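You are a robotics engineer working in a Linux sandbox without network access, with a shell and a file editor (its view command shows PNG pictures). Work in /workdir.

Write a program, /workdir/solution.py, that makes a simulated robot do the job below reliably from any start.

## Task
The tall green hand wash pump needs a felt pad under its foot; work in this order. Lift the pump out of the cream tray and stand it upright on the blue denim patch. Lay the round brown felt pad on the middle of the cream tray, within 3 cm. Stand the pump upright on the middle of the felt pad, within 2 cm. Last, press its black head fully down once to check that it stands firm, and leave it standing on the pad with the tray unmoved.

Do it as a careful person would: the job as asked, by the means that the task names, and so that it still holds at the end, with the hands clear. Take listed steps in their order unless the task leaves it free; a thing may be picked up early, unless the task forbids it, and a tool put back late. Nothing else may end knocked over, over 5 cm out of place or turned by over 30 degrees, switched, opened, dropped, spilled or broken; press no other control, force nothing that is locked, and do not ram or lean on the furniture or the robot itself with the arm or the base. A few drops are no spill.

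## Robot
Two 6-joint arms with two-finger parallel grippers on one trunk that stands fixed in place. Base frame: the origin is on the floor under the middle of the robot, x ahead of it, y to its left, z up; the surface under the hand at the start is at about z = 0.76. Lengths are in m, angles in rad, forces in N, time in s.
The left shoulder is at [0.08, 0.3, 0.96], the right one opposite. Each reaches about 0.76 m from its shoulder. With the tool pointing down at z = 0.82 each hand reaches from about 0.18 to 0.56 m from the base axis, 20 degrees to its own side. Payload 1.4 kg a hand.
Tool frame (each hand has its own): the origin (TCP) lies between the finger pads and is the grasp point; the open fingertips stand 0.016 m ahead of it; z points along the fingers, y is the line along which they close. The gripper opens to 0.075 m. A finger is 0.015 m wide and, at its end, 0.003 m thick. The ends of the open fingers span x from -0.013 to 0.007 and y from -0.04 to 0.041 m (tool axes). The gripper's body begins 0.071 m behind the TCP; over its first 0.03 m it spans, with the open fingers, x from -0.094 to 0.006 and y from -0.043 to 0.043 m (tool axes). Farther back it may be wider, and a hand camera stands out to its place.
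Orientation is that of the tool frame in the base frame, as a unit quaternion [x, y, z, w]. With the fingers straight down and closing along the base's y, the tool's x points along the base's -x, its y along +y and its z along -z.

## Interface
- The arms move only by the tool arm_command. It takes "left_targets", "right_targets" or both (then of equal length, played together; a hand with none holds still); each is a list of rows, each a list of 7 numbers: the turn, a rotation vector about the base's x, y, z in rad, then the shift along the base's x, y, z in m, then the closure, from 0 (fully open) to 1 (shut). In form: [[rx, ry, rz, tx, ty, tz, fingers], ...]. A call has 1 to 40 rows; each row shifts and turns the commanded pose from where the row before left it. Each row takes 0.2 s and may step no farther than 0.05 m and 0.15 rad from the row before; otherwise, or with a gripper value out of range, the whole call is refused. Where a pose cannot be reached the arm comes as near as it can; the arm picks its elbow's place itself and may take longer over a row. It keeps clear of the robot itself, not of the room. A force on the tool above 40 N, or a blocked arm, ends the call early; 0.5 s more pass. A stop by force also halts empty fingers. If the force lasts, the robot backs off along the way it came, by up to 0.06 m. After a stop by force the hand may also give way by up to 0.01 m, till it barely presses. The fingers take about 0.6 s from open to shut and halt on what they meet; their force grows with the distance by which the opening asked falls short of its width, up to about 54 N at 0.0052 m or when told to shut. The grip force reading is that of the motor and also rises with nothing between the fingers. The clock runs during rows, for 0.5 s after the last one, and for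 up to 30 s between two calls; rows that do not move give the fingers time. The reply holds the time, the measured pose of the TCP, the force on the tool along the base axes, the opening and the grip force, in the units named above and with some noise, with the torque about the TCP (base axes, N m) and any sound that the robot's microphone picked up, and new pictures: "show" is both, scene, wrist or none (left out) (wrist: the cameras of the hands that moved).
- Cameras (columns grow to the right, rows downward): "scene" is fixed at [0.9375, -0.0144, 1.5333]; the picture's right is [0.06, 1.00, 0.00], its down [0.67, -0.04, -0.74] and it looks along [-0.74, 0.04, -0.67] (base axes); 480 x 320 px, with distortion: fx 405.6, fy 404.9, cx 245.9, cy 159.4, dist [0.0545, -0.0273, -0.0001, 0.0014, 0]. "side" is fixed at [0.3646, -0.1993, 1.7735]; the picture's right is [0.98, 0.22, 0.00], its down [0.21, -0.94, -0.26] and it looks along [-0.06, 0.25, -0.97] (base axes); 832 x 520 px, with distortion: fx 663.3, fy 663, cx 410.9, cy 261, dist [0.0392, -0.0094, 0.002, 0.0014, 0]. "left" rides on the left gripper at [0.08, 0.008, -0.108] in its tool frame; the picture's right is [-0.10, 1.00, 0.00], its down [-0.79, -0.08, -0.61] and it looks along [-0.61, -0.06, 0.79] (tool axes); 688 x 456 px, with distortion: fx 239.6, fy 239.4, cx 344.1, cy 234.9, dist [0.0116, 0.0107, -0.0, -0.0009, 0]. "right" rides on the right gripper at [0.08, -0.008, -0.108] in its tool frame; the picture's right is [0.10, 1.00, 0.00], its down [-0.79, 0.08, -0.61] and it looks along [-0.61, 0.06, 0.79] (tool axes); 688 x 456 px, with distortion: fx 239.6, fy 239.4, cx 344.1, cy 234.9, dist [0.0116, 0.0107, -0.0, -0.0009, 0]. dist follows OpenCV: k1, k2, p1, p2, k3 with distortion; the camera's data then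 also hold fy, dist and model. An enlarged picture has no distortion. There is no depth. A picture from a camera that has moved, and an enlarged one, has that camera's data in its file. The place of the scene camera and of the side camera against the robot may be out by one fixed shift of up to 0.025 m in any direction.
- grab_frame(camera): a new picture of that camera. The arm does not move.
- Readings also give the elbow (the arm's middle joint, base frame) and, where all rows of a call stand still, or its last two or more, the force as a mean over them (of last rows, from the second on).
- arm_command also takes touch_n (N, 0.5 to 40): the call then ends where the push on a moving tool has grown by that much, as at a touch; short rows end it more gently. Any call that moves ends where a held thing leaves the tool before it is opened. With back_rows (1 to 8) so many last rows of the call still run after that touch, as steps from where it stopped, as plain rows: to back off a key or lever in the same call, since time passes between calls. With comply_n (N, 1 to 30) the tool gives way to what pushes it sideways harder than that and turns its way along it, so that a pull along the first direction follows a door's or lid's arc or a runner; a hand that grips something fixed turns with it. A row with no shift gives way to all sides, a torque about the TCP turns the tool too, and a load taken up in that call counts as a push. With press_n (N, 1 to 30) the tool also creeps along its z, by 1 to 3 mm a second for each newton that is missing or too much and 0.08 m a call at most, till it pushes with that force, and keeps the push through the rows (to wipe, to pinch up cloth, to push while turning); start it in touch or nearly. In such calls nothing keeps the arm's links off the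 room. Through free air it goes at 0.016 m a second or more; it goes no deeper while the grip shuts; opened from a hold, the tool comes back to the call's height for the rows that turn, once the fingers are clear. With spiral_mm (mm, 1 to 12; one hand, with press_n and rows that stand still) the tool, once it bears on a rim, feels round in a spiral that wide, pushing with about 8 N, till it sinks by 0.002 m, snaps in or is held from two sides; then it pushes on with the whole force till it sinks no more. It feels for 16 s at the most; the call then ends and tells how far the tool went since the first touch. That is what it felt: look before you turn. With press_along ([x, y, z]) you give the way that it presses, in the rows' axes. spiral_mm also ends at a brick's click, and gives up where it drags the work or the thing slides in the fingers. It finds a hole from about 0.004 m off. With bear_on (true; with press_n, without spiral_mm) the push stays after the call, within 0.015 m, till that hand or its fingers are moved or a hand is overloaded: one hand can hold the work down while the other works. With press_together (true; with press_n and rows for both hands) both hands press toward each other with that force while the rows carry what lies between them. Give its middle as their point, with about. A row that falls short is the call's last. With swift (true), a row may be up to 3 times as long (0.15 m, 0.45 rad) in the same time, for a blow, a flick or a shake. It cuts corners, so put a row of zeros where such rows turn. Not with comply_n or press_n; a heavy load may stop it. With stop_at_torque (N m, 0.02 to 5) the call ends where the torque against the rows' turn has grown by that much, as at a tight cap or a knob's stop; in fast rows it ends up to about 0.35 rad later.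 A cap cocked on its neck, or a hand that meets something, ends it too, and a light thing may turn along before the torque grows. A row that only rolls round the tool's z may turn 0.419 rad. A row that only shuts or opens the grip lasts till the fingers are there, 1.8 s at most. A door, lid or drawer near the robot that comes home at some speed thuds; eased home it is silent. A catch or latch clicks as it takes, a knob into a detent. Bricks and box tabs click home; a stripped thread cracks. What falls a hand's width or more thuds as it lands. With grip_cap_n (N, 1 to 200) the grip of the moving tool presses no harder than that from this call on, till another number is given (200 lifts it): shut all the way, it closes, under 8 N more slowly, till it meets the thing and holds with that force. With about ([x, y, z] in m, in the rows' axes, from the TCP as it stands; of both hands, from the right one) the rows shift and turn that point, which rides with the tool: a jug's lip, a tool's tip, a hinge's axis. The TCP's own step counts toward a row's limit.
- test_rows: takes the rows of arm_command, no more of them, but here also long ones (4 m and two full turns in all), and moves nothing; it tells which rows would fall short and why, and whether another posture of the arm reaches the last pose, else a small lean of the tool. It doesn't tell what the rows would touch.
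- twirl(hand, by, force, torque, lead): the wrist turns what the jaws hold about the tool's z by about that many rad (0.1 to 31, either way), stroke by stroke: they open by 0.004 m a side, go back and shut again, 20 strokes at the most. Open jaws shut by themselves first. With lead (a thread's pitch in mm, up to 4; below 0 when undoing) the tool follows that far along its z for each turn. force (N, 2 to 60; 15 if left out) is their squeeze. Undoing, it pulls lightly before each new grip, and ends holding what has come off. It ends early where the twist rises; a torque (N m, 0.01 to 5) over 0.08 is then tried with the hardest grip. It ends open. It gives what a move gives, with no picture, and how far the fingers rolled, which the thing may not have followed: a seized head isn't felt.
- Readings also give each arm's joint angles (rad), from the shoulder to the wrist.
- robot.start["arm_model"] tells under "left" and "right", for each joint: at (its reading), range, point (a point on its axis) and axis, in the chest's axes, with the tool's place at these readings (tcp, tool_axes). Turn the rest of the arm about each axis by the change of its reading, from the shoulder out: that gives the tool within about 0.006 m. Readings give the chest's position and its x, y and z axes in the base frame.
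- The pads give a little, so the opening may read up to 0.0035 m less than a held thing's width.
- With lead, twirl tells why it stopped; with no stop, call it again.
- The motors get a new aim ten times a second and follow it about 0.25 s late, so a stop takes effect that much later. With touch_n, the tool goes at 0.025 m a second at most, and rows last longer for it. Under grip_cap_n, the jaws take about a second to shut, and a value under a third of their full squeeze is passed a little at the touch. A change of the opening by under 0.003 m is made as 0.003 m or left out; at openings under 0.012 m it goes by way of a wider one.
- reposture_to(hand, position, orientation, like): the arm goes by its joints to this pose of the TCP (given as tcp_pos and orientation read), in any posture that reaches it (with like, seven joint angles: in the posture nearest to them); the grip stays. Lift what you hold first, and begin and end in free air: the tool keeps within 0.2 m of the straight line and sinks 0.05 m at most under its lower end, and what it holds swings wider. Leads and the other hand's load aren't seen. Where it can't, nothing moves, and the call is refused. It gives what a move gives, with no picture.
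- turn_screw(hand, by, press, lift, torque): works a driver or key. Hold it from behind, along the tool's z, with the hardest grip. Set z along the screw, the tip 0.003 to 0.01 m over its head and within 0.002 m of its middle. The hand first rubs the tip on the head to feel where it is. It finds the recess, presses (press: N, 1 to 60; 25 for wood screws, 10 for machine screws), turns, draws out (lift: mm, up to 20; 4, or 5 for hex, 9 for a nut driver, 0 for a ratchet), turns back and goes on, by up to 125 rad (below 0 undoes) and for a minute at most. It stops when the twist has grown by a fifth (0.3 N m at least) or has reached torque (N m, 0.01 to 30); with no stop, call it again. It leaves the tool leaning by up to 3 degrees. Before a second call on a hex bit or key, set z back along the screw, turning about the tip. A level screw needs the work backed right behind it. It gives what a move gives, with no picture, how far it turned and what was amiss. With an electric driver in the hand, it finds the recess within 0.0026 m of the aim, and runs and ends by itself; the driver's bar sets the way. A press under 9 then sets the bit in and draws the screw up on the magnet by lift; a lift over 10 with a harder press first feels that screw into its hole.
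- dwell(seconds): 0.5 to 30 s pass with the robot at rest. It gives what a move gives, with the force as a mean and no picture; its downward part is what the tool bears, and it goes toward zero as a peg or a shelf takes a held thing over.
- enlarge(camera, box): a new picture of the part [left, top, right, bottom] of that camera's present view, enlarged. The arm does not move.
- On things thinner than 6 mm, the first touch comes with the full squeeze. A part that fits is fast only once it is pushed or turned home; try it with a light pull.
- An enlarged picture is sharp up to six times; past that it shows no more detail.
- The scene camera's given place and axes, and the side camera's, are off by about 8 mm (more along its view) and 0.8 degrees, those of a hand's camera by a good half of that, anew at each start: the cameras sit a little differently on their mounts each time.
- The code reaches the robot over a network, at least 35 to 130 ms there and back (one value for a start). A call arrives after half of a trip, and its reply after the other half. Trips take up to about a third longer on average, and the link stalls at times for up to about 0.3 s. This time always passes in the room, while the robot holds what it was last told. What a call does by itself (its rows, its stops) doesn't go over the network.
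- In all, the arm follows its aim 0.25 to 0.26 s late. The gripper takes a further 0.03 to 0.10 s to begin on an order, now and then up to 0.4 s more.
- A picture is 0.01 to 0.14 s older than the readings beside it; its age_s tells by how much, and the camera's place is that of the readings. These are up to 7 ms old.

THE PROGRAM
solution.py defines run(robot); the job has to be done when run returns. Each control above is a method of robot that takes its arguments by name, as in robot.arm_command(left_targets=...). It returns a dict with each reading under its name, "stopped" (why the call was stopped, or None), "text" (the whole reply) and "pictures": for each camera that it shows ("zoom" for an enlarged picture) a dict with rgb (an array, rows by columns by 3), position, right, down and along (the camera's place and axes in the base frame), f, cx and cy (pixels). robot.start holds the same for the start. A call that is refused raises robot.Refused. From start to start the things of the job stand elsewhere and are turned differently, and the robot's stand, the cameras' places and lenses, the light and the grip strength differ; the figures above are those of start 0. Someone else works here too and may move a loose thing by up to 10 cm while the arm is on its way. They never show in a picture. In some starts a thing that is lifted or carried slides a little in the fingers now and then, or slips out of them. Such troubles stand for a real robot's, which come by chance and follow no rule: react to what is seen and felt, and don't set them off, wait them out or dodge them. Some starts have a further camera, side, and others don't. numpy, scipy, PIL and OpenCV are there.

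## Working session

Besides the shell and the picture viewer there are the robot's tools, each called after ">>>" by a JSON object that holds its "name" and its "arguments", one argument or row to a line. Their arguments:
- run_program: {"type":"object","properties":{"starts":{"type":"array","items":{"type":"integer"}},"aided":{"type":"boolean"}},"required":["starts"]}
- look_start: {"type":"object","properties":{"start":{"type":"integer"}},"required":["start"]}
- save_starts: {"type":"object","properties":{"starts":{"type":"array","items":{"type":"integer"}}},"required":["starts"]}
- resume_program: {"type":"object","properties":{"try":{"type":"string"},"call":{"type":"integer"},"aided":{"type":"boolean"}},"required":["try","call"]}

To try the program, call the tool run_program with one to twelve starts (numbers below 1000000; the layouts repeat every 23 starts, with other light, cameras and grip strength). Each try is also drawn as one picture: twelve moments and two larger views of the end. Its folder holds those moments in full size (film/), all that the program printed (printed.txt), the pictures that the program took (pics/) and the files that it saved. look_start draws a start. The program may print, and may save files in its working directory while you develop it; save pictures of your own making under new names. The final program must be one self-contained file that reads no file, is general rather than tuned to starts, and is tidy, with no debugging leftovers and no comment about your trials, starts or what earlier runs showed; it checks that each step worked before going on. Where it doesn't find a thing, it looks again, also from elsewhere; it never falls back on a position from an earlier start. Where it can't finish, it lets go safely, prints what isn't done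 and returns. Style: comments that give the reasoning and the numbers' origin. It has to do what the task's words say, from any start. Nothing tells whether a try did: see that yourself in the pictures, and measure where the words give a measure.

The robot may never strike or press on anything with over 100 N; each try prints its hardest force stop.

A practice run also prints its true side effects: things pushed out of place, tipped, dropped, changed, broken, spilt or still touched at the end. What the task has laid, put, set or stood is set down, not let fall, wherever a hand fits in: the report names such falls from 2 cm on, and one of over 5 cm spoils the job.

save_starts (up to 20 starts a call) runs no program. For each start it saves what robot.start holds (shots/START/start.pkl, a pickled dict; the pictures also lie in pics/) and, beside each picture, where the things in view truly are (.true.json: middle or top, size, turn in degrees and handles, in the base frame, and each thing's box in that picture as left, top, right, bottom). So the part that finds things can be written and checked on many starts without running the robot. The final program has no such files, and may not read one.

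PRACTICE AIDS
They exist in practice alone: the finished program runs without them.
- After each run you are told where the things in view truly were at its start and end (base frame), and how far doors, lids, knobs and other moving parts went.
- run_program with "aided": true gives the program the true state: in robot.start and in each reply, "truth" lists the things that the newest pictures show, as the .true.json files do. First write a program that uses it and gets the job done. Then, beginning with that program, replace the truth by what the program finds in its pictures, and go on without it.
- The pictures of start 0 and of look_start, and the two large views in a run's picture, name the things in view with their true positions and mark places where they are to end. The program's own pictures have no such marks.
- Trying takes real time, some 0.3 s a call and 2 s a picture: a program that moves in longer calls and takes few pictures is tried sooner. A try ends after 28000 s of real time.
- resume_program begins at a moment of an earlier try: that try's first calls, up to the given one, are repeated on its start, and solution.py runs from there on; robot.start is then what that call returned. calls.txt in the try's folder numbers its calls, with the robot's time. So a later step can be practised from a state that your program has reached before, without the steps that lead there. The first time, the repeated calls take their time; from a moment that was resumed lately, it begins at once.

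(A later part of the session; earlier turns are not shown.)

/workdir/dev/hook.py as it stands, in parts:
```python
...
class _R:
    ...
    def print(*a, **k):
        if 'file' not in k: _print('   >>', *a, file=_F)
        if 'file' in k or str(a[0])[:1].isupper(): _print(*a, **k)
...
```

```bash
cd /workdir && python3 dev/place.py 037 035; grep -n -E "^==|PIC|locate|>>|!!" runs/037_start4/trace.txt | cut -c1-190 | head -330 | tail -270
```

```text
measured miss, 1st           n=14 mean [ 0.2 -2. ] sd [ 1.6 16.7] |.| 50/90/max [ 3.   5.  61.9]
measured miss, later         n=10 mean [1.2 1.5] sd [2.3 1.3] |.| 50/90/max [2.  4.9 7. ]
true(before pad)-meas        n=24 mean [-0.6 -0.4] sd [0.7 1.6] |.| 50/90/max [1.2 3.4 5.1]
pad shift                    n=24 mean [1.6 1.2] sd [1.4 1.5] |.| 50/90/max [2.2 4.8 5. ]
true-meas                    n=24 mean [-2.2 -1.6] sd [1.5 1.9] |.| 50/90/max [3.5 5.1 5.9]
tilt held                    n=24 mean [-0.2  0.4] sd [0.7 0.7] |.| 50/90/max [1.  1.4 2.2]
tilt meas                    n=24 mean [0.2 0.2] sd [0.3 0.4] |.| 50/90/max [0.5 0.8 1.4]
release shift                n=14 mean [-0.  0.] sd [0.6 0.8] |.| 50/90/max [1.  1.2 1.3]
final                        n=14 mean [-2.   0.6] sd [1.8 2. ] |.| 50/90/max [3.3 4.9 5.4]
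final-meas after             n=14 mean [-2.4 -1.5] sd [1.2 1.5] |.| 50/90/max [2.5 5.3 6.4]
attempts [ 0 14  7  3]
11:== look_around
12:4 PIC left foot [485.  50. 764.] tilt [0. 0.]/0 pad [467 201 762] tray [485  50] denim [ 482 -218] 
13:     locate Pump 1.00/76 [491.9  56.5 764.2] tilt [0. 0.] moved [0.4 1.6 0. ] dtcp [ 0.1  0.1 -0. ] [ 0.  -0.   0.1]
14:     locate Tray 0.87/83 [492.1  54.5 759.8] tilt [ 0. -0.] moved [ 0.8 -0.3 -0.1] dtcp [ 0.1 -0.3 -0. ] [-0.1 -0.1 -0.2]
15:   >> find_denim [ 486.8 -207.6  764. ]
18:== find
19:== look_around
20:7 PIC right foot [485.  50. 764.] tilt [0. 0.]/0 pad [467 201 762] tray [485  50] denim [ 482 -218] 
21:     locate Pump 1.00/76 [480.5  58.3 764.3] tilt [0. 0.] moved [-11.6   3.4   0. ] dtcp [-6.3  3.1 -4.1] [ 1.2  2.3 -0.1]
22:     locate Tray 0.81/76 [477.6  58.1 759.8] tilt [-0. -0.] moved [-14.4   3.6  -0.1] dtcp [-7.6  3.  -3.6] [ 1.2  2.5 -0. ]
23:== pump_to_denim
24:== grasp_pump
25:== find
26:== look_around
27:8 PIC right foot [485.  50. 764.] tilt [0. 0.]/0 pad [467 201 762] tray [485  50] denim [ 482 -218] 
28:     locate Pump 1.00/76 [478.3  58.2 764.4] tilt [0. 0.] moved [ 0. -0.  0.] dtcp [ 0.2  0.1 -0.2] [-0. -0.  0.]
32:12 PIC right foot [485.  50. 764.] tilt [0. 0.]/0 pad [467 201 762] tray [485  50] denim [ 482 -218] 
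33:     locate Pump 0.95/72 [478.7  59.8 764.4] tilt [0. 0.] moved [ 0.4  1.6 -0. ] dtcp [-0.1 -0.1  0.2] [-0.1 -0.1  0.2]
35:14 PIC right foot [485.  50. 764.] tilt [0. 0.]/0 pad [467 201 762] tray [485  50] denim [ 482 -218] 
36:     locate Pump 0.93/71 [479.6  58.3 764.3] tilt [0. 0.] moved [ 0.9 -1.4 -0. ] dtcp [-0.5 -0.3  0. ] [-0.1  0.1  0. ]
38:16 PIC right foot [485.  50. 764.] tilt [0. 0.]/0 pad [467 201 762] tray [485  50] denim [ 482 -218] 
39:     locate Pump 0.90/62 [477.7  57.8 764.4] tilt [ 0. -0.] moved [-1.9 -0.5  0. ] dtcp [-1.5 -1.  -0.6] [-0.3  0.3  0.1]
43:== take_hold
45:21 PIC right foot [486.  49. 764.] tilt [0. 0.]/0 pad [467 201 762] tray [485  50] denim [ 482 -218] 
46:   >> collar_shift -1.5000000000000082
47:== watch_tray
48:22 PIC left foot [486.  49. 764.] tilt [0. 0.]/0 pad [467 201 762] tray [485  50] denim [ 482 -218] 
49:     locate HeldPump 1.00/44 [493.3  53.7 764.3] tilt [0.1 0.1] moved [ 1.1 -0.5 -0.1] dtcp [ 0. -0.  0.] [-0. -0. -0.]
50:== carry
52:24 PIC right foot [487.  52. 812.] tilt [0. 0.]/0 pad [467 201 762] tray [485  50] denim [ 482 -218] 
53:   >> collar_shift -1.0000000000000078
54:== carry
56:26 PIC right foot [ 477.8 -206.2  819. ] tilt [-1. -1.]/1 pad [467 201 762] tray [485  50] denim [ 482 -218] 
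57:   >> collar_shift -2.000000000000009
58:== find_patch
60:28 PIC left foot [ 477.8 -206.2  819. ] tilt [-1. -1.]/1 pad [467 201 762] tray [485  50] denim [ 482 -218] 
61:   >> find_denim [ 490.4 -218.1  764. ]
62:== set_down
64:30 PIC right foot [ 480.5 -219.2  789. ] tilt [-1. -1.]/1 pad [467 201 762] tray [485  50] denim [ 482 -218] 
65:   >> collar_shift -1.0000000000000078
78:== loosen
83:== withdraw
86:== find
87:== look_around
88:49 PIC right foot [ 482.  -216.2  764. ] tilt [ 0. -1.]/0 pad [467 201 762] tray [485  50] denim [ 482 -218] 
89:     locate Pump 0.96/73 [ 479.1 -209.9  764. ] tilt [-0. -0.] moved [ 4.   0.6 -0. ] dtcp [3.6 0.9 4.4] [ 0.2 -0.6  0. ]
90:== lay_pad
91:== pick_pad
92:== find_pad
94:== look_around
95:51 PIC left foot [ 482.  -216.2  764. ] tilt [ 0. -1.]/0 pad [467 201 762] tray [485  50] denim [ 482 -218] 
96:     locate Pad 1.00/32 [473.9 207.4 759.9] tilt [ 0. -0.] moved [ 2.5  1.7 -0.1] dtcp [ 0.3 -0.1  1.2] [-0.  -0.2  0.1]
97:     locate Tray 0.85/88 [494.2  55.8 759.8] tilt [-0.  -0.1] moved [ 2.1  1.3 -0.1] dtcp [-0.  -0.2  1.8] [-0.2 -0.2  0.2]
99:== reach_pad
100:== roomiest
101:== tray_leans
102:   >> roomiest [ 25. -80.]
104:54 PIC left foot [ 482.  -216.2  764. ] tilt [ 0. -1.]/0 pad [467 201 762] tray [485  50] denim [ 482 -218] 
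105:     locate Pad 0.97/31 [472.2 198.8 760. ] tilt [ 0. -0.] moved [-2.2 -8.  -0. ] dtcp [ 1.1 -0.7  3.3] [-0.5 -0.6 -0.5]
107:56 PIC left foot [ 482.  -216.2  764. ] tilt [ 0. -1.]/0 pad [467 201 762] tray [447 -10] denim [ 482 -218] 
108:     locate Pad 1.00/32 [471.4 197.1 760. ] tilt [ 0. -0.] moved [-0.8 -1.7 -0. ] dtcp [-0.5  0.2  0.2] [0.  0.1 0.1]
117:== carry_pad
120:== tray_leans
121:== carry_pad
124:69 PIC left foot [ 482.  -216.2  764. ] tilt [ 0. -1.]/0 pad [481  59 802] tray [447 -10] denim [ 482 -218] 
125:     locate Tray NOT FOUND moved [0. 0. 0.] dtcp [0. 0. 0.] [0. 0. 0.]
126:== watch_tray
128:== find
129:== look_around
130:71 PIC left foot [ 482.  -216.2  764. ] tilt [ 0. -1.]/0 pad [315 153 954] tray [447 -10] denim [ 482 -218] 
131:     locate Tray NOT FOUND moved [0. 0. 0.] dtcp [0. 0. 0.] [0. 0. 0.]
133:73 PIC left foot [ 482.  -216.2  764. ] tilt [ 0. -1.]/0 pad [336 138 955] tray [447 -10] denim [ 482 -218] 
134:     locate Tray NOT FOUND moved [0. 0. 0.] dtcp [0. 0. 0.] [0. 0. 0.]
135:74 PIC left foot [ 482.  -216.2  764. ] tilt [ 0. -1.]/0 pad [336 138 955] tray [447 -10] denim [ 482 -218] 
136:     locate Tray NOT FOUND moved [0. 0. 0.] dtcp [0. 0. 0.] [0. 0. 0.]
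138:76 PIC left foot [ 482.  -216.2  764. ] tilt [ 0. -1.]/0 pad [306 282 959] tray [447 -10] denim [ 482 -218] 
139:     locate Tray NOT FOUND moved [0. 0. 0.] dtcp [0. 0. 0.] [0. 0. 0.]
141:78 PIC left foot [ 482.  -216.2  764. ] tilt [ 0. -1.]/0 pad [331 -21 951] tray [447 -10] denim [ 482 -218] 
142:     locate Tray 0.76/49 [464.4   7.  759.7] tilt [-0.  -0.1] moved [-29.8 -48.8  -0.1] dtcp [-1.1  1.7  6.1] [-0.3 -0.5  0.1]
143:== tray_leans
144:== carry_pad
146:80 PIC left foot [ 482.  -216.2  764. ] tilt [ 0. -1.]/0 pad [450  11 800] tray [447 -10] denim [ 482 -218] 
147:     locate Tray NOT FOUND moved [0. 0. 0.] dtcp [0. 0. 0.] [0. 0. 0.]
148:== watch_tray
150:== find
151:== look_around
152:82 PIC left foot [ 482.  -216.2  764. ] tilt [ 0. -1.]/0 pad [297 126 951] tray [447 -10] denim [ 482 -218] 
153:     locate Tray NOT FOUND moved [0. 0. 0.] dtcp [0. 0. 0.] [0. 0. 0.]
155:84 PIC left foot [ 482.  -216.2  764. ] tilt [ 0. -1.]/0 pad [318 105 952] tray [447 -10] denim [ 482 -218] 
156:     locate Tray NOT FOUND moved [0. 0. 0.] dtcp [0. 0. 0.] [0. 0. 0.]
158:86 PIC left foot [ 482.  -216.2  764. ] tilt [ 0. -1.]/0 pad [326 134 955] tray [447 -10] denim [ 482 -218] 
159:     locate Tray NOT FOUND moved [0. 0. 0.] dtcp [0. 0. 0.] [0. 0. 0.]
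161:88 PIC left foot [ 482.  -216.2  764. ] tilt [ 0. -1.]/0 pad [306 284 955] tray [447 -10] denim [ 482 -218] 
162:     locate Tray NOT FOUND moved [0. 0. 0.] dtcp [0. 0. 0.] [0. 0. 0.]
164:90 PIC left foot [ 482.  -216.2  764. ] tilt [ 0. -1.]/0 pad [331 -20 949] tray [447 -10] denim [ 482 -218] 
165:     locate Tray 0.73/48 [465.1   7.9 759.6] tilt [ 0. -0.] moved [ 0.6  0.9 -0.1] dtcp [-1.1  2.3  6.3] [-0.3 -0.6  0.2]
166:== carry_pad
168:== carry_pad
170:== leave_pad
187:== pad_near_middle
188:== watch_tray
190:== look_around
191:110 PIC left foot [ 482.  -216.2  764. ] tilt [ 0. -1.]/0 pad [453  13 766] tray [447 -10] denim [ 482 -218] 
192:     locate Pad 1.00/32 [460.5  15.4 763.9] tilt [ 0. -0.] moved [-4.6  7.6 -0.1] dtcp [ 0.1 -0.1  0.3] [-0.  -0.1  0. ]
193:     locate Tray NOT FOUND moved [0. 0. 0.] dtcp [ 0.1 -0.1  0.3] [-0.  -0.1  0. ]
195:112 PIC left foot [ 482.  -216.2  764. ] tilt [ 0. -1.]/0 pad [453  13 766] tray [447 -10] denim [ 482 -218] 
196:     locate Pad 1.00/32 [462.3  16.4 763.9] tilt [ 0. -0.] moved [ 1.8  1.  -0.1] dtcp [-0.3  0.2  0.5] [-0. -0.  0.]
197:     locate Tray NOT FOUND moved [0. 0. 0.] dtcp [-0.3  0.2  0.5] [-0. -0.  0.]
199:114 PIC left foot [ 482.  -216.2  764. ] tilt [ 0. -1.]/0 pad [453  13 766] tray [447 -10] denim [ 482 -218] 
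200:     locate Pad 1.00/32 [462.5  16.3 763.8] tilt [ 0. -0.] moved [ 0.2 -0.2 -0.1] dtcp [-0.  -0.   0.3] [-0. -0. -0.]
201:     locate Tray NOT FOUND moved [0. 0. 0.] dtcp [-0.  -0.   0.3] [-0. -0. -0.]
203:116 PIC left foot [ 482.  -216.2  764. ] tilt [ 0. -1.]/0 pad [453  13 766] tray [447 -10] denim [ 482 -218] 
204:     locate Pad NOT FOUND moved [0. 0. 0.] dtcp [0. 0. 0.] [0. 0. 0.]
205:     locate Tray NOT FOUND moved [0. 0. 0.] dtcp [0. 0. 0.] [0. 0. 0.]
207:118 PIC left foot [ 482.  -216.2  764. ] tilt [ 0. -1.]/0 pad [453  13 766] tray [447 -10] denim [ 482 -218] 
208:     locate Pad 1.00/32 [462.6  10.6 763.8] tilt [ 0. -0.] moved [ 0.1 -5.7 -0. ] dtcp [-0.5  0.6  1.8] [-0.1 -0.1  0. ]
209:     locate Tray 0.72/47 [464.    7.7 759.4] tilt [ 0. -0.] moved [-1.  -0.2 -0.2] dtcp [-1.1  1.8  4.7] [-0.2 -0.4  0. ]
210:== pump_to_pad
211:== grasp_pump
212:== find
213:== look_around
214:119 PIC right foot [ 482.  -216.2  764. ] tilt [ 0. -1.]/0 pad [453  13 766] tray [447 -10] denim [ 482 -218] 
215:     locate Pump 0.96/73 [ 479.3 -210.2  763.9] tilt [-0. -0.] moved [ 0.2 -0.3 -0. ] dtcp [0.3 0.1 0.1] [-0.   0.1  0. ]
217:121 PIC right foot [ 482.  -216.2  764. ] tilt [ 0. -1.]/0 pad [453  13 766] tray [447 -10] denim [ 482 -218] 
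218:     locate Pump 0.97/74 [ 479.5 -210.1  763.9] tilt [-0.  0.] moved [ 0.2  0.1 -0. ] dtcp [0.2 0.2 0.1] [-0.   0.1  0. ]
220:123 PIC right foot [ 482.  -216.2  764. ] tilt [ 0. -1.]/0 pad [453  13 766] tray [447 -10] denim [ 482 -218] 
221:     locate Pump 0.91/69 [ 481.4 -208.9  763.9] tilt [-0.  0.] moved [ 1.9  1.2 -0. ] dtcp [-0.1  0.6  0.9] [ 0.2 -0.1  0.1]
223:125 PIC right foot [ 482.  -216.2  764. ] tilt [ 0. -1.]/0 pad [453  13 766] tray [447 -10] denim [ 482 -218] 
224:     locate Pump 0.83/57 [ 481.  -207.3  763.9] tilt [-0.  0.] moved [-0.4  1.6  0. ] dtcp [-0.2  0.1 -0.3] [-0.   0.2  0. ]
226:== take_hold
228:128 PIC right foot [ 482.  -217.2  764. ] tilt [ 0. -1.]/1 pad [453  13 766] tray [447 -10] denim [ 482 -218] 
229:   >> collar_shift -2.000000000000009
230:== carry
231:   !! STOPPED stopped in row 8 (right hand): the held thing left the tool; the commanded pose is now the measured one
232:   >> Setback: the right arm was stopped: stopped in row 8 (right hand): the held thing left the tool; the commanded pose is now the measured one.
233:== free_hands
234:== free_left
237:== free_right
238:== loosen
243:== withdraw
246:== pump_to_pad
247:== grasp_pump
248:== find
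249:== look_around
250:138 PIC right foot [ 475.  -217.2  764. ] tilt [ 0. -1.]/0 pad [453  13 766] tray [447 -10] denim [ 482 -218] 
251:     locate Pump 0.98/62 [ 470.5 -211.8  763.9] tilt [-0. -0.] moved [-29.5  -6.7   0. ] dtcp [-0.7 -0.2 -1.2] [-0.1  0.3  0. ]
253:140 PIC right foot [ 475.  -217.2  764. ] tilt [ 0. -1.]/0 pad [453  13 766] tray [447 -10] denim [ 482 -218] 
254:     locate Pump 0.96/73 [ 471.5 -210.6  763.8] tilt [-0. -0.] moved [ 1.   1.2 -0.1] dtcp [0.6 0.2 1. ] [ 0.  -0.2  0. ]
256:142 PIC right foot [ 475.  -217.2  764. ] tilt [ 0. -1.]/0 pad [453  13 766] tray [447 -10] denim [ 482 -218] 
257:     locate Pump 0.95/72 [ 474.1 -208.4  763.8] tilt [-0. -0.] moved [ 2.6  2.2 -0. ] dtcp [0.1 0.  0.5] [ 0. -0. -0.]
260:145 PIC right foot [ 475.  -217.2  764. ] tilt [ 0. -1.]/0 pad [453  13 766] tray [447 -10] denim [ 482 -218] 
261:     locate Pump 0.89/68 [ 473.9 -208.5  763.8] tilt [-0. -0.] moved [-0.2 -0.1  0. ] dtcp [-0.1 -0.3 -0.8] [-0.1  0.2 -0. ]
263:== take_hold
265:148 PIC right foot [ 475.  -217.2  764. ] tilt [ 0. -1.]/0 pad [453  13 766] tray [447 -10] denim [ 482 -218] 
266:   >> collar_shift -1.5000000000000082
267:== carry
269:150 PIC right foot [ 478.8 -213.5  811. ] tilt [-1. -1.]/1 pad [453  13 766] tray [447 -10] denim [ 482 -218] 
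270:   >> collar_shift -2.000000000000009
271:== carry
273:152 PIC right foot [456.  -55.2 817. ] tilt [ 0. -1.]/0 pad [453  13 766] tray [447 -10] denim [ 482 -218] 
274:   >> collar_shift -1.5000000000000082
275:== pad_near_middle
276:== watch_tray
278:== look_around
279:154 PIC left foot [456.  -55.2 817. ] tilt [ 0. -1.]/0 pad [453  13 766] tray [447 -10] denim [ 482 -218] 
280:     locate Pad 1.00/32 [469.7  12.4 763.8] tilt [ 0. -0.] moved [ 4.   1.7 -0. ] dtcp [ 0.6 -0.6  0.9] [-0.1 -0.1 -0. ]
281:     locate Tray NOT FOUND moved [0. 0. 0.] dtcp [ 0.6 -0.6  0.9] [-0.1 -0.1 -0. ]
283:156 PIC left foot [456.  -55.2 817. ] tilt [ 0. -1.]/0 pad [453  13 766] tray [447 -10] denim [ 482 -218] 
284:     locate Pad 1.00/32 [469.8  11.3 763.8] tilt [ 0. -0.] moved [ 0.1 -1.1 -0. ] dtcp [ 0.  -0.   0.2] [-0. -0. -0.]
285:     locate Tray NOT FOUND moved [0. 0. 0.] dtcp [ 0.  -0.   0.2] [-0. -0. -0.]
287:158 PIC left foot [456.  -55.2 817. ] tilt [ 0. -1.]/0 pad [453  13 766] tray [447 -10] denim [ 482 -218] 
288:     locate Pad 1.00/32 [470.4  11.9 763.8] tilt [ 0. -0.] moved [ 0.6  0.7 -0. ] dtcp [ 0.1 -0.1  0.3] [-0. -0. -0.]
289:     locate Tray NOT FOUND moved [0. 0. 0.] dtcp [ 0.1 -0.1  0.3] [-0. -0. -0.]
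291:160 PIC left foot [456.  -55.2 817. ] tilt [ 0. -1.]/0 pad [453  13 766] tray [447 -10] denim [ 482 -218] 
292:     locate Pad NOT FOUND moved [0. 0. 0.] dtcp [0. 0. 0.] [0. 0. 0.]
293:     locate Tray NOT FOUND moved [0. 0. 0.] dtcp [0. 0. 0.] [0. 0. 0.]
294:   !! left hand out of reach, approached as far as the arm can row 13 (row 13: the arm would meet the other arm; short by 0.007 m and 0.017 rad)
296:162 PIC left foot [456.  -55.2 817. ] tilt [ 0. -1.]/0 pad [453  13 766] tray [447 -10] denim [ 482 -218] 
297:     locate Pad 1.00/32 [466.9   8.6 763.8] tilt [ 0. -0.] moved [-3.5 -3.3  0. ] dtcp [ 0.1 -0.2 -1.5] [ 0.1  0.2 -0. ]
298:     locate Tray 0.74/45 [466.8   7.1 759.4] tilt [ 0. -0.] moved [ 2.8 -0.6 -0. ] dtcp [ 0.   0.3 -0.9] [0.2 0.  0. ]
299:== carry
300:   !! right hand out of reach, approached as far as the arm can row 2 (row 2: the arm would meet the other arm; short by 0.009 m and 0.017 rad)
302:164 PIC right foot [456.  -54.2 817. ] tilt [ 0. -1.]/0 pad [453  13 766] tray [447 -10] denim [ 482 -218] 
303:   >> collar_shift -1.5000000000000082
304:== centre_pump
305:== set_down
306:   !! right hand out of reach, approached as far as the arm can row 2 (row 2: the arm would meet the other arm; short by 0.007 m and 0.017 rad)
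308:166 PIC right foot [456.  -54.2 817. ] tilt [ 0. -1.]/0 pad [453  13 766] tray [447 -10] denim [ 482 -218] 
309:   >> collar_shift -1.5000000000000082
310:   !! right hand out of reach, approached as far as the arm can row 2 (row 2: the arm would meet the other arm; short by 0.004 m and 0.0 rad)
312:   !! right hand out of reach, approached as far as the arm can row 2 (row 2: the arm would meet the other arm; short by 0.004 m and 0.0 rad)
314:   !! right hand out of reach, approached as far as the arm can row 2 (row 2: the arm would meet the other arm; short by 0.004 m and 0.0 rad)
316:   !! right hand out of reach, approached as far as the arm can row 2 (row 2: the arm would meet the other arm; short by 0.004 m and 0.0 rad)
318:   !! right hand out of reach, approached as far as the arm can row 2 (row 2: the arm would meet the other arm; short by 0.004 m and 0.0 rad)
320:   !! right hand out of reach, approached as far as the arm can row 2 (row 2: the arm would meet the other arm; short by 0.005 m and 0.0 rad)
333:== watch_tray
335:185 PIC left foot [455.8 -54.  764. ] tilt [-1.  0.]/1 pad [453  13 766] tray [447 -10] denim [ 482 -218] 
336:     locate HeldPump 1.00/44 [469.3 -53.3 768. ] tilt [-0.4  0.1] moved [ 4.5 -1.5 -0. ] dtcp [ 0. -0.  0.] [-0. -0.  0.]
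343:== set_down
360:== watch_tray
361:208 PIC left foot [459.8  10.  767. ] tilt [-1.  0.]/0 pad [454  14 765] tray [447 -10] denim [ 482 -218] 
362:     locate HeldPump 1.00/44 [473.8   9.5 768. ] tilt [-0.   0.7] moved [ 2.5 -2.1 -0. ] dtcp [ 0. -0.  0.] [-0. -0.  0.]
369:== set_down
383:== watch_tray
384:228 PIC left foot [456.  10. 767.] tilt [0. 0.]/0 pad [455  14 765] tray [447 -10] denim [ 482 -218] 
385:     locate HeldPump 0.98/43 [470.4   9.9 768. ] tilt [0.3 0.3] moved [-0.3  0.2 -0. ] dtcp [ 0. -0.  0.] [-0. -0. -0.]
386:== loosen
391:== leans
392:233 PIC left foot [456.  11. 768.] tilt [0. 0.]/0 pad [455  14 766] tray [447 -10] denim [ 482 -218] 
394:   >> leans 0
395:== leans
396:234 PIC right foot [456.  11. 768.] tilt [0. 0.]/0 pad [455  14 766] tray [447 -10] denim [ 482 -218] 
398:   >> leans 0
399:== withdraw
402:237 PIC left foot [456.  11. 768.] tilt [0. 0.]/0 pad [455  14 766] tray [447 -10] denim [ 482 -218] 
403:     locate Pump 0.79/60 [470.4  10.  768.1] tilt [-0.  0.] moved [-1.3 -2.1  0.1] dtcp [-0.  0. -0.] [0. 0. 0.]
404:     locate Pad NOT FOUND moved [0. 0. 0.] dtcp [-0.  0. -0.] [0. 0. 0.]
407:== find
408:== look_around
409:240 PIC right foot [456.  11. 768.] tilt [0. 0.]/0 pad [455  14 766] tray [447 -10] denim [ 482 -218] 
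410:     locate Pump 1.00/76 [443.   13.9 768. ] tilt [0. 0.] moved [-5.2 -3.5  0. ] dtcp [0.6 0.4 0.7] [ 0.1 -0.2 -0. ]
411:== press_head
412:== touch_head
414:242 PIC right foot [456.  11. 768.] tilt [0. 0.]/0 pad [455  14 766] tray [447 -10] denim [ 482 -218] 
415:     locate Pump 1.00/76 [443.2  14.1 768. ] tilt [0. 0.] moved [0.3 0.1 0. ] dtcp [ 0.   0.  -0.1] [ 0. -0. -0.]
417:244 PIC left foot [456.  11. 768.] tilt [0. 0.]/0 pad [455  14 766] tray [447 -10] denim [ 482 -218] 
418:     locate Pump 0.90/61 [470.7   9.5 768.3] tilt [ 0. -0.] moved [ 0.3 -0.6  0.2] dtcp [ 3.2 -1.9 -3.5] [ 0.1 -0.2  0.1]
419:245 PIC right foot [456.  11. 768.] tilt [0. 0.]/0 pad [455  14 766] tray [447 -10] denim [ 482 -218] 
420:     locate Pump 1.00/76 [443.6  14.2 768. ] tilt [0. 0.] moved [0.6 0.3 0. ] dtcp [ 0.   0.  -0.1] [ 0. -0. -0.]
422:247 PIC left foot [456.  11. 768.] tilt [0. 0.]/0 pad [455  14 766] tray [447 -10] denim [ 482 -218] 
423:     locate Pump 0.92/45 [467.4   9.4 768.3] tilt [-0. -0.] moved [-3.4 -0.   0. ] dtcp [-0.5  0.3 -0.5] [0.  0.2 0.1]
424:248 PIC right foot [456.  11. 768.] tilt [0. 0.]/0 pad [455  14 766] tray [447 -10] denim [ 482 -218] 
425:     locate Pump 1.00/76 [443.9  14.3 768. ] tilt [0. 0.] moved [1.  0.4 0. ] dtcp [ 0.   0.1 -0.1] [ 0. -0.  0.]
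427:250 PIC left foot [456.  11. 768.] tilt [0. 0.]/0 pad [455  14 766] tray [447 -10] denim [ 482 -218] 
428:     locate Pump 0.86/48 [466.2   8.8 768.3] tilt [-0. -0.] moved [-1.2 -0.6  0. ] dtcp [-0.5  0.5 -0.4] [0.1 0.1 0.1]
432:254 PIC left foot [456.   10.8 768. ] tilt [ 0. -1.]/0 head 0.0022 pad [455  14 766] tray [447 -10] denim [ 482 -218] 
434:   >> tip_depth 0.12200671014153674
436:256 PIC left foot [455.  10. 768.] tilt [0. 0.]/0 head 0.0039 pad [455  14 766] tray [447 -10] denim [ 482 -218] 
438:   >> tip_depth 2.559693963413323
440:258 PIC left foot [456.   10.8 768. ] tilt [ 0. -1.]/0 head 0.0054 pad [455  14 766] tray [447 -10] denim [ 482 -218] 
442:   >> tip_depth 5.171678745370389
444:260 PIC left foot [456.    9.8 768. ] tilt [ 0. -1.]/1 head 0.0075 pad [455  14 766] tray [447 -10] denim [ 482 -218] 
446:   >> tip_depth 7.719841914126668
447:   !! heard click
449:262 PIC left foot [456.    9.8 767. ] tilt [ 0. -1.]/1 head 0.0088 pad [455  14 766] tray [447 -10] denim [ 482 -218] 
451:   >> tip_depth 9.70741079397383
453:264 PIC left foot [456.  10. 767.] tilt [0. 0.]/0 head 0.0095 pad [455  14 766] tray [447 -10] denim [ 482 -218] 
455:   >> tip_depth 10.6192225787409
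457:266 PIC left foot [455.2   9.8 767. ] tilt [ 1. -1.]/1 head 0.0117 pad [455  14 766] tray [447 -10] denim [ 482 -218] 
459:   >> tip_depth 13.345458461038156
461:268 PIC left foot [456.2   9.8 768. ] tilt [ 1. -1.]/1 head 0.013 pad [455  14 766] tray [447 -10] denim [ 482 -218] 
463:   >> tip_depth 15.048111311504103
465:270 PIC left foot [456.2   9.8 767. ] tilt [ 1. -1.]/1 head 0.013 pad [455  13 766] tray [447 -10] denim [ 482 -218] 
467:   >> tip_depth 14.808249884551289
469:272 PIC left foot [456.2   9.8 767. ] tilt [ 1. -1.]/1 head 0.013 pad [455  13 766] tray [447 -10] denim [ 482 -218] 
471:   >> tip_depth 14.630282951937218
480:== watch_tray
482:== check_end
483:282 PIC right foot [456.  10. 768.] tilt [0. 0.]/0 pad [455  14 766] tray [447 -10] denim [ 482 -218] 
484:     locate Pump 1.00/76 [444.4  13.8 768. ] tilt [-0.  0.] moved [ 1.4 -0.1 -0. ] dtcp [-0.   0.1 -0. ] [ 0.1 -0.   0. ]
485:== find
486:== look_around
487:283 PIC left foot [456.  10. 768.] tilt [0. 0.]/0 pad [455  14 766] tray [447 -10] denim [ 482 -218] 
488:     locate Pump 0.98/51 [469.6   9.  768.3] tilt [-0. -0.] moved [3.4 0.2 0. ] dtcp [ 0.1  0.1 -0.2] [ 0.1 -0.  -0. ]
489:     locate Tray 0.66/54 [ 458.3 -100.4  759.4] tilt [ 0. -0.] moved [  -8.5 -107.5    0.1] dtcp [-1.7  1.  -1.7] [0.3 0.4 0. ]
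490:   >> Setback: the tray has shifted.
491:== free_hands
492:== free_left
495:== free_right
496:   >> Not done: leave the pump on the pad with the tray unmoved.
```

```bash
cd /workdir/runs/037_start4 && python3 -c "
import cv2,numpy as np
ims=[cv2.resize(cv2.imread(f),None,fx=.6,fy=.6,interpolation=cv2.INTER_AREA) for f in ('v071l.jpg','v078l.jpg','v110l.jpg','v283l.jpg')]
cv2.imwrite('/tmp/m.png',np.vstack([np.hstack(ims[:2]),np.hstack(ims[2:])]))"; cat /workdir/dev/rep.py | head -40
```

```text
"""offline replay helpers for runs with the hook's log.pkl"""
import pickle,sys,glob,os
for f in ('a_core','b_arm','c_vision'): exec(compile(open(f'/workdir/src/{f}.py').read(),f,'exec'),globals())
np.set_printoptions(precision=1,suppress=True,linewidth=200)
def load(d): return pickle.load(open(d+'/log.pkl','rb'))
def mkview(D,rec):
    a=Arm.__new__(Arm);vars(a).update(copy.deepcopy(rec['arm']));a.chain=Chain(D['start'],a.side)
    pic=dict(rec['pic']);pic['rgb']=cv2.imdecode(pic['rgb'],1);return View(a,pic)
def rec(D,n): return [r for r in D['views'] if r['n']==n][-1]
def draw(view, things, sc=2):
    im = np.clip(view.rgb - 12, 0, 255).astype(np.uint8)[..., ::-1].copy()
    im = cv2.resize(im, None, fx=sc, fy=sc, interpolation=cv2.INTER_CUBIC)
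    T = lambda a: tuple(np.clip((a + .5) * sc - .5, -99, 9999).round().astype(int).tolist())
    for t in things:
        _, px, n, cues = t.outline(view); o, w = view.edges(px, n, cues, 2); sh = t.visible(view, px)
        for a, oo, ww, s in zip(px, o, w, sh):
            if s: cv2.circle(im, T(a), 1, (255, 0, 0) if ww > 0 and abs(oo) < 1.2 else (0, 0, 255), -1)
    return im
def montage(ims,cols,name='/workdir/dev/m.png'):
    H=max(i.shape[0] for i in ims);W=max(i.shape[1] for i in ims);rows=(len(ims)+cols-1)//cols
    M=np.zeros((rows*H,cols*W,3),np.uint8)
    for k,i in enumerate(ims): M[k//cols*H:k//cols*H+i.shape[0],k%cols*W:k%cols*W+i.shape[1]]=i
    cv2.imwrite(name,M)
```

View /tmp/m.png

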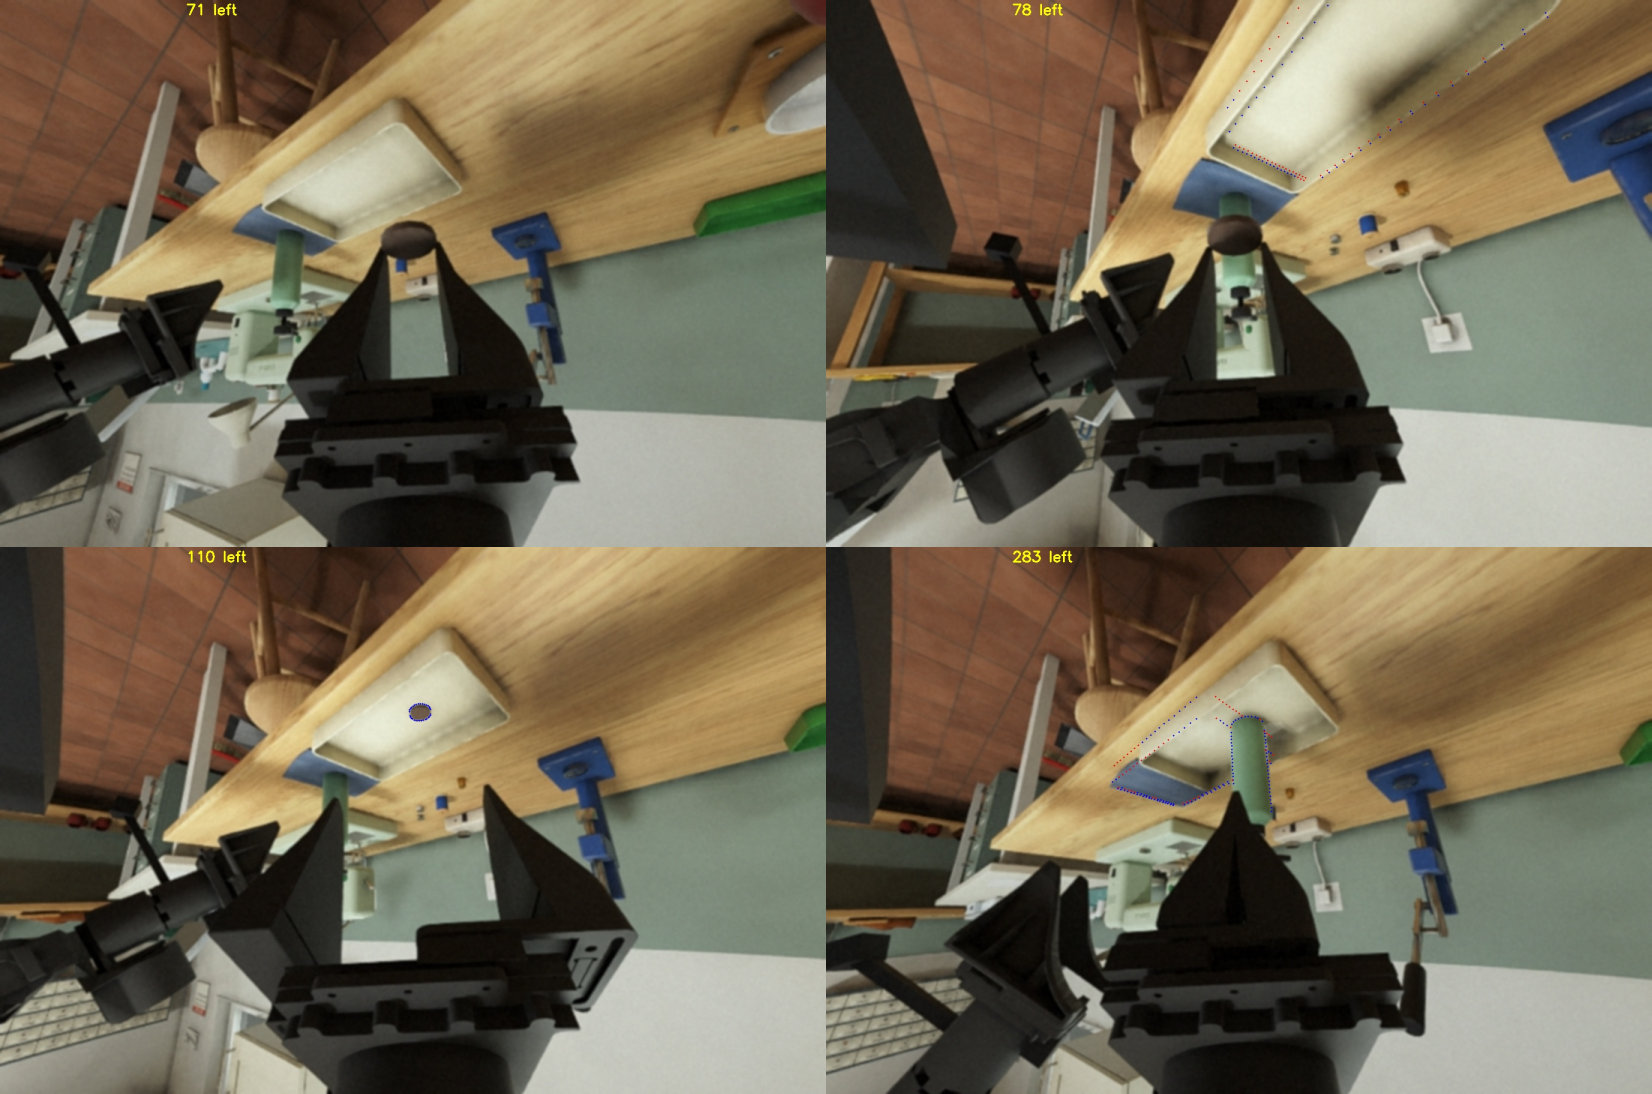

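```bash
cd /workdir && python3 dev/place.py 037; cat >> dev/place.py <<'E'
if len(R) < 40:
    for r in R: print(r['d'], r['att'], 'meas', r['meas'], 'true0', r['true0'], 'true', r['true'], 'tilt', r['tilt'], 'after', r['after'])
E
python3 dev/place.py 037 | tail -15; grep -n -A32 "== centre_pump" runs/037_start17/trace.txt | cut -c1-200
```

```text
measured miss, 1st           n=8 mean [ 0.5 -5. ] sd [ 1.5 21.6] |.| 50/90/max [ 3.9 22.1 61.9]
measured miss, later         n=7 mean [1.9 1.8] sd [2.5 1.3] |.| 50/90/max [3.2 5.6 7. ]
true(before pad)-meas        n=15 mean [-0.6 -1. ] sd [0.6 1.8] |.| 50/90/max [1.3 4.2 5.1]
pad shift                    n=15 mean [1.7 1. ] sd [1.7 1.8] |.| 50/90/max [2.2 5.  5. ]
true-meas                    n=15 mean [-2.2 -2. ] sd [1.7 2.2] |.| 50/90/max [4.1 5.4 5.9]
tilt held                    n=15 mean [-0.1  0.4] sd [0.8 0.8] |.| 50/90/max [1.  1.4 2.2]
tilt meas                    n=15 mean [0.2 0.2] sd [0.3 0.4] |.| 50/90/max [0.5 0.8 1.4]
release shift                n=8 mean [-0.   0.3] sd [0.5 0.8] |.| 50/90/max [1.  1.1 1.1]
final                        n=8 mean [-1.7  0.4] sd [2.2 2.4] |.| 50/90/max [3.3 5.1 5.4]
final-meas after             n=8 mean [-2.6 -1.6] sd [1.2 1.8] |.| 50/90/max [3.2 5.5 6.4]
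attempts [0 8 5 2]
037_start0 1 meas [-2.4  2. ] true0 [-2.2  1.7] true [-4.2  0.7] tilt [-1.  2.] after None
037_start0 2 meas [0.4 3.2] true0 [0.8 2. ] true [-2.2  0. ] tilt [-1.  0.] after [-2.2  1. ]
037_start10 1 meas [0.5 2.5] true0 [0.  2.2] true [-1.   1.2] tilt [0. 1.] after [-1.  2.]
037_start12 1 meas [1.6 1. ] true0 [1. 1.] true [0. 1.] tilt [0. 0.] after [1. 1.]
037_start15 1 meas [1.6 4.6] true0 [1.  5.8] true [-3.   2.8] tilt [ 0. -1.] after None
037_start15 2 meas [ 0.4 -0.1] true0 [0.2 1. ] true [-3.8 -1. ] tilt [1. 0.] after [-4.2 -2. ]
037_start17 1 meas [-0.2  4.6] true0 [-1.8  4.2] true [-3.8  2.2] tilt [1. 1.] after None
037_start17 2 meas [-0.1  2.2] true0 [-1.5  2.8] true [-4.5 -1.2] tilt [ 1. -1.] after [-5. -2.]
037_start21 1 meas [1.3 4.9] true0 [0.  4.2] true [-2.   3.2] tilt [0. 1.] after None
037_start21 2 meas [-0.5  1. ] true0 [-2.   0.2] true [1.  4.2] tilt [0. 1.] after None
037_start21 3 meas [2.5 4. ] true0 [1.8 3.2] true [0.8 4.2] tilt [-1.  1.] after [0. 5.]
037_start4 1 meas [  2.4 -61.9] true0 [  2.8 -67. ] true [  2.8 -67. ] tilt [-1.  0.] after None
037_start4 2 meas [6.9 0.9] true0 [ 6.8 -3. ] true [ 5.8 -4. ] tilt [-1.  0.] after None
037_start4 3 meas [3.5 1.3] true0 [ 3. -3.] true [ 1. -4.] tilt [0. 0.] after [ 1. -3.]
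037_start7 1 meas [-1.1  2.6] true0 [-1.8  2.2] true [-3.8  0.2] tilt [1. 1.] after [-3.2  1. ]
227:== centre_pump
228-== set_down
229-121 r mv [  0.6   1.4 -28.1] at [415.4  67.9 893. ] err [ 1.2  1.3 -0. ] [-0.3  0.3  0.1] F [ 0.1 -0.2  0.1] w 45.6
230-122 PIC right foot [437.5  61.2 787. ] tilt [1. 1.]/1 pad [439  57 766] tray [435  50] denim [ 432 -218] 
231-   >> collar_shift -1.0000000000000078
232-123 r mv [ -1.2  -1.3 -12. ] at [413.7  66.  881.5] err [-0.5 -0.6  0.4] [-0.3  0.3  0.1] F [ 1.  -0.7 -0.3] w 45.6
233-124 r mv [ 0.5  0.6 -0.4] at [414.6  67.2 880.2] err [ 0.4  0.5 -0.8] [ 0.2 -0.2 -0.1] F [ 1.1  1.7 -0.3] w 45.6
234-125 r mv [-0.4 -0.5  0.8] at [412.9  66.1 878.6] err [-1.3 -0.5 -2.5] [-0.5  0.4  0.1] F [-2.5 -2.4 -3.6] w 45.6
235-126 r mv [1.3 0.5 2.5] at [414.5  67.6 880.9] err [ 0.3  1.  -0.2] [ 0.1 -0.1  0.1] F [-0.3 -0.6 -5.1] w 45.6
236-127 r mv [-0.3 -1.   0.2] at [413.3  66.9 879.8] err [-0.9  0.3 -1.3] [ 0.1 -0.1  0.1] F [ 2.6  1.4 -3. ] w 45.6
237-128 r mv [0.  0.  1.3] at [413.4  66.  879.7] err [ 0.1 -0.9 -1.4] [-0.3  0.1 -0.1] F [-0.7 -0.5 -5.5] w 45.6
238-129 r mv [ 0.  0. -2.] at [413.5  67.4 880.5] err [0.1 1.4 2.8] [ 0.6 -0.4  0.1] F [ 0.1 -0.6 -2.1] w 45.6
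239-130 r mv [0. 0. 0.] at [412.4  65.9 877.9] err [-1.  -1.5 -2.7] [-0.3  0.3  0. ] F [ 0.3 -0.8 -2.4] w 45.6
240-131 r mv [ 1.   0.2 -2. ] at [413.8  65.  878.1] err [ 0.4 -1.1  2.2] [-0.  -0.1 -0.4] F [-2.4 -2.4 -2.3] w 45.6
241-132 r mv [0. 0. 0.] at [414.3  65.1 878.3] err [0.5 0.2 0.1] [-0.1  0.1  0.1] F [-1.6 -2.4 -1.7] w 45.6
242-133 r mv [0. 0. 0.] at [413.   64.7 875.9] err [-1.3 -0.5 -2.4] [-0.3  0.3  0.1] F [-1.7 -2.5 -0.9] w 45.6
243-134 r mv [ 0.4  1.4 -2. ] at [413.6  66.4 874. ] err [0.2 0.4 0.1] [-0.1  0.1 -0. ] F [-2.3 -1.   0.4] w 45.6
244-135 r mv [ 0.  0. -2.] at [414.5  65.5 873.6] err [ 0.9 -1.   1.6] [ 0.2 -0.2 -0.2] F [0.6 0.4 0.7] w 45.6
245-136 r mv [0. 0. 0.] at [414.2  65.8 873.5] err [-0.3  0.3 -0.1] [0.  0.  0.1] F [0.7 1.6 0.3] w 45.6
246-137 r mv [0. 0. 0.] at [414.2  66.  873.2] err [ 0.   0.2 -0.2] [ 0.   0.  -0.1] F [ 0.8  1.  -0.6] w 45.6
247-138 r mv [0. 0. 0.] at [414.3  66.3 873. ] err [ 0.1  0.3 -0.2] [-0.   0.   0.3] F [-1.5 -0.4  0.7] w 45.6
248-139 r mv [0. 0. 0.] at [413.9  66.3 872.3] err [-0.4 -0.  -0.8] [-0.   0.1 -0. ] F [-0.3  0.4  2.9] w 45.6
249-== watch_tray
250-140 PIC left foot [437.2  61.2 767. ] tilt [1. 1.]/1 pad [441  59 765] tray [435  50] denim [ 432 -218] 
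251-     locate HeldPump 1.00/44 [442.2  64.7 767.9] tilt [0.3 0.5] moved [-0.6  3.4 -0.1] dtcp [ 0. -0.  0.] [-0. -0.  0.]
252-141 r mv [0. 0. 0.] at [414.1  67.3 873.8] err [0.2 1.  1.5] [ 0.  -0.3  0. ] F [-1.7 -1.4 -2.3] w 45.6
253-142 r mv [0.  0.  2.5] at [414.8  66.9 874.7] err [ 0.7 -0.3 -1.6] [-0.1  0.1  0.1] F [-0.4 -0.2 -2.3] w 45.6
254-143 r mv [0.  0.  1.6] at [414.9  66.9 874.8] err [ 0.1  0.  -1.5] [0. 0. 0.] F [ 0.1  0.  -4.1] w 45.6
255-144 r mv [0.  0.  1.5] at [414.8  66.6 875.1] err [-0.1 -0.3 -1.1] [-0.1  0.1 -0.1] F [ 1.1  1.1 -4.9] w 45.6
256-145 r mv [0.  0.  1.1] at [414.1  66.8 875.3] err [-0.7  0.2 -0.9] [0.  0.  0.1] F [ 0.9 -0.2 -5. ] w 45.6
257-146 r mv [0. 0. 1.] at [413.8  66.  875.5] err [-0.3 -0.8 -0.8] [-0.2  0.2 -0.1] F [ 0.7  0.2 -4.6] w 45.6
258-147 r mv [0. 0. 1.] at [413.6  65.5 875.5] err [-0.2 -0.5 -1. ] [-0.1  0.1 -0. ] F [ 0.5 -0.1 -5. ] w 45.6
259-148 r mv [0. 0. 1.] at [412.7  65.4 876.1] err [-0.9 -0.1 -0.5] [-0.2  0.   0.1] F [-0.2  0.4 -4.6] w 45.6
```

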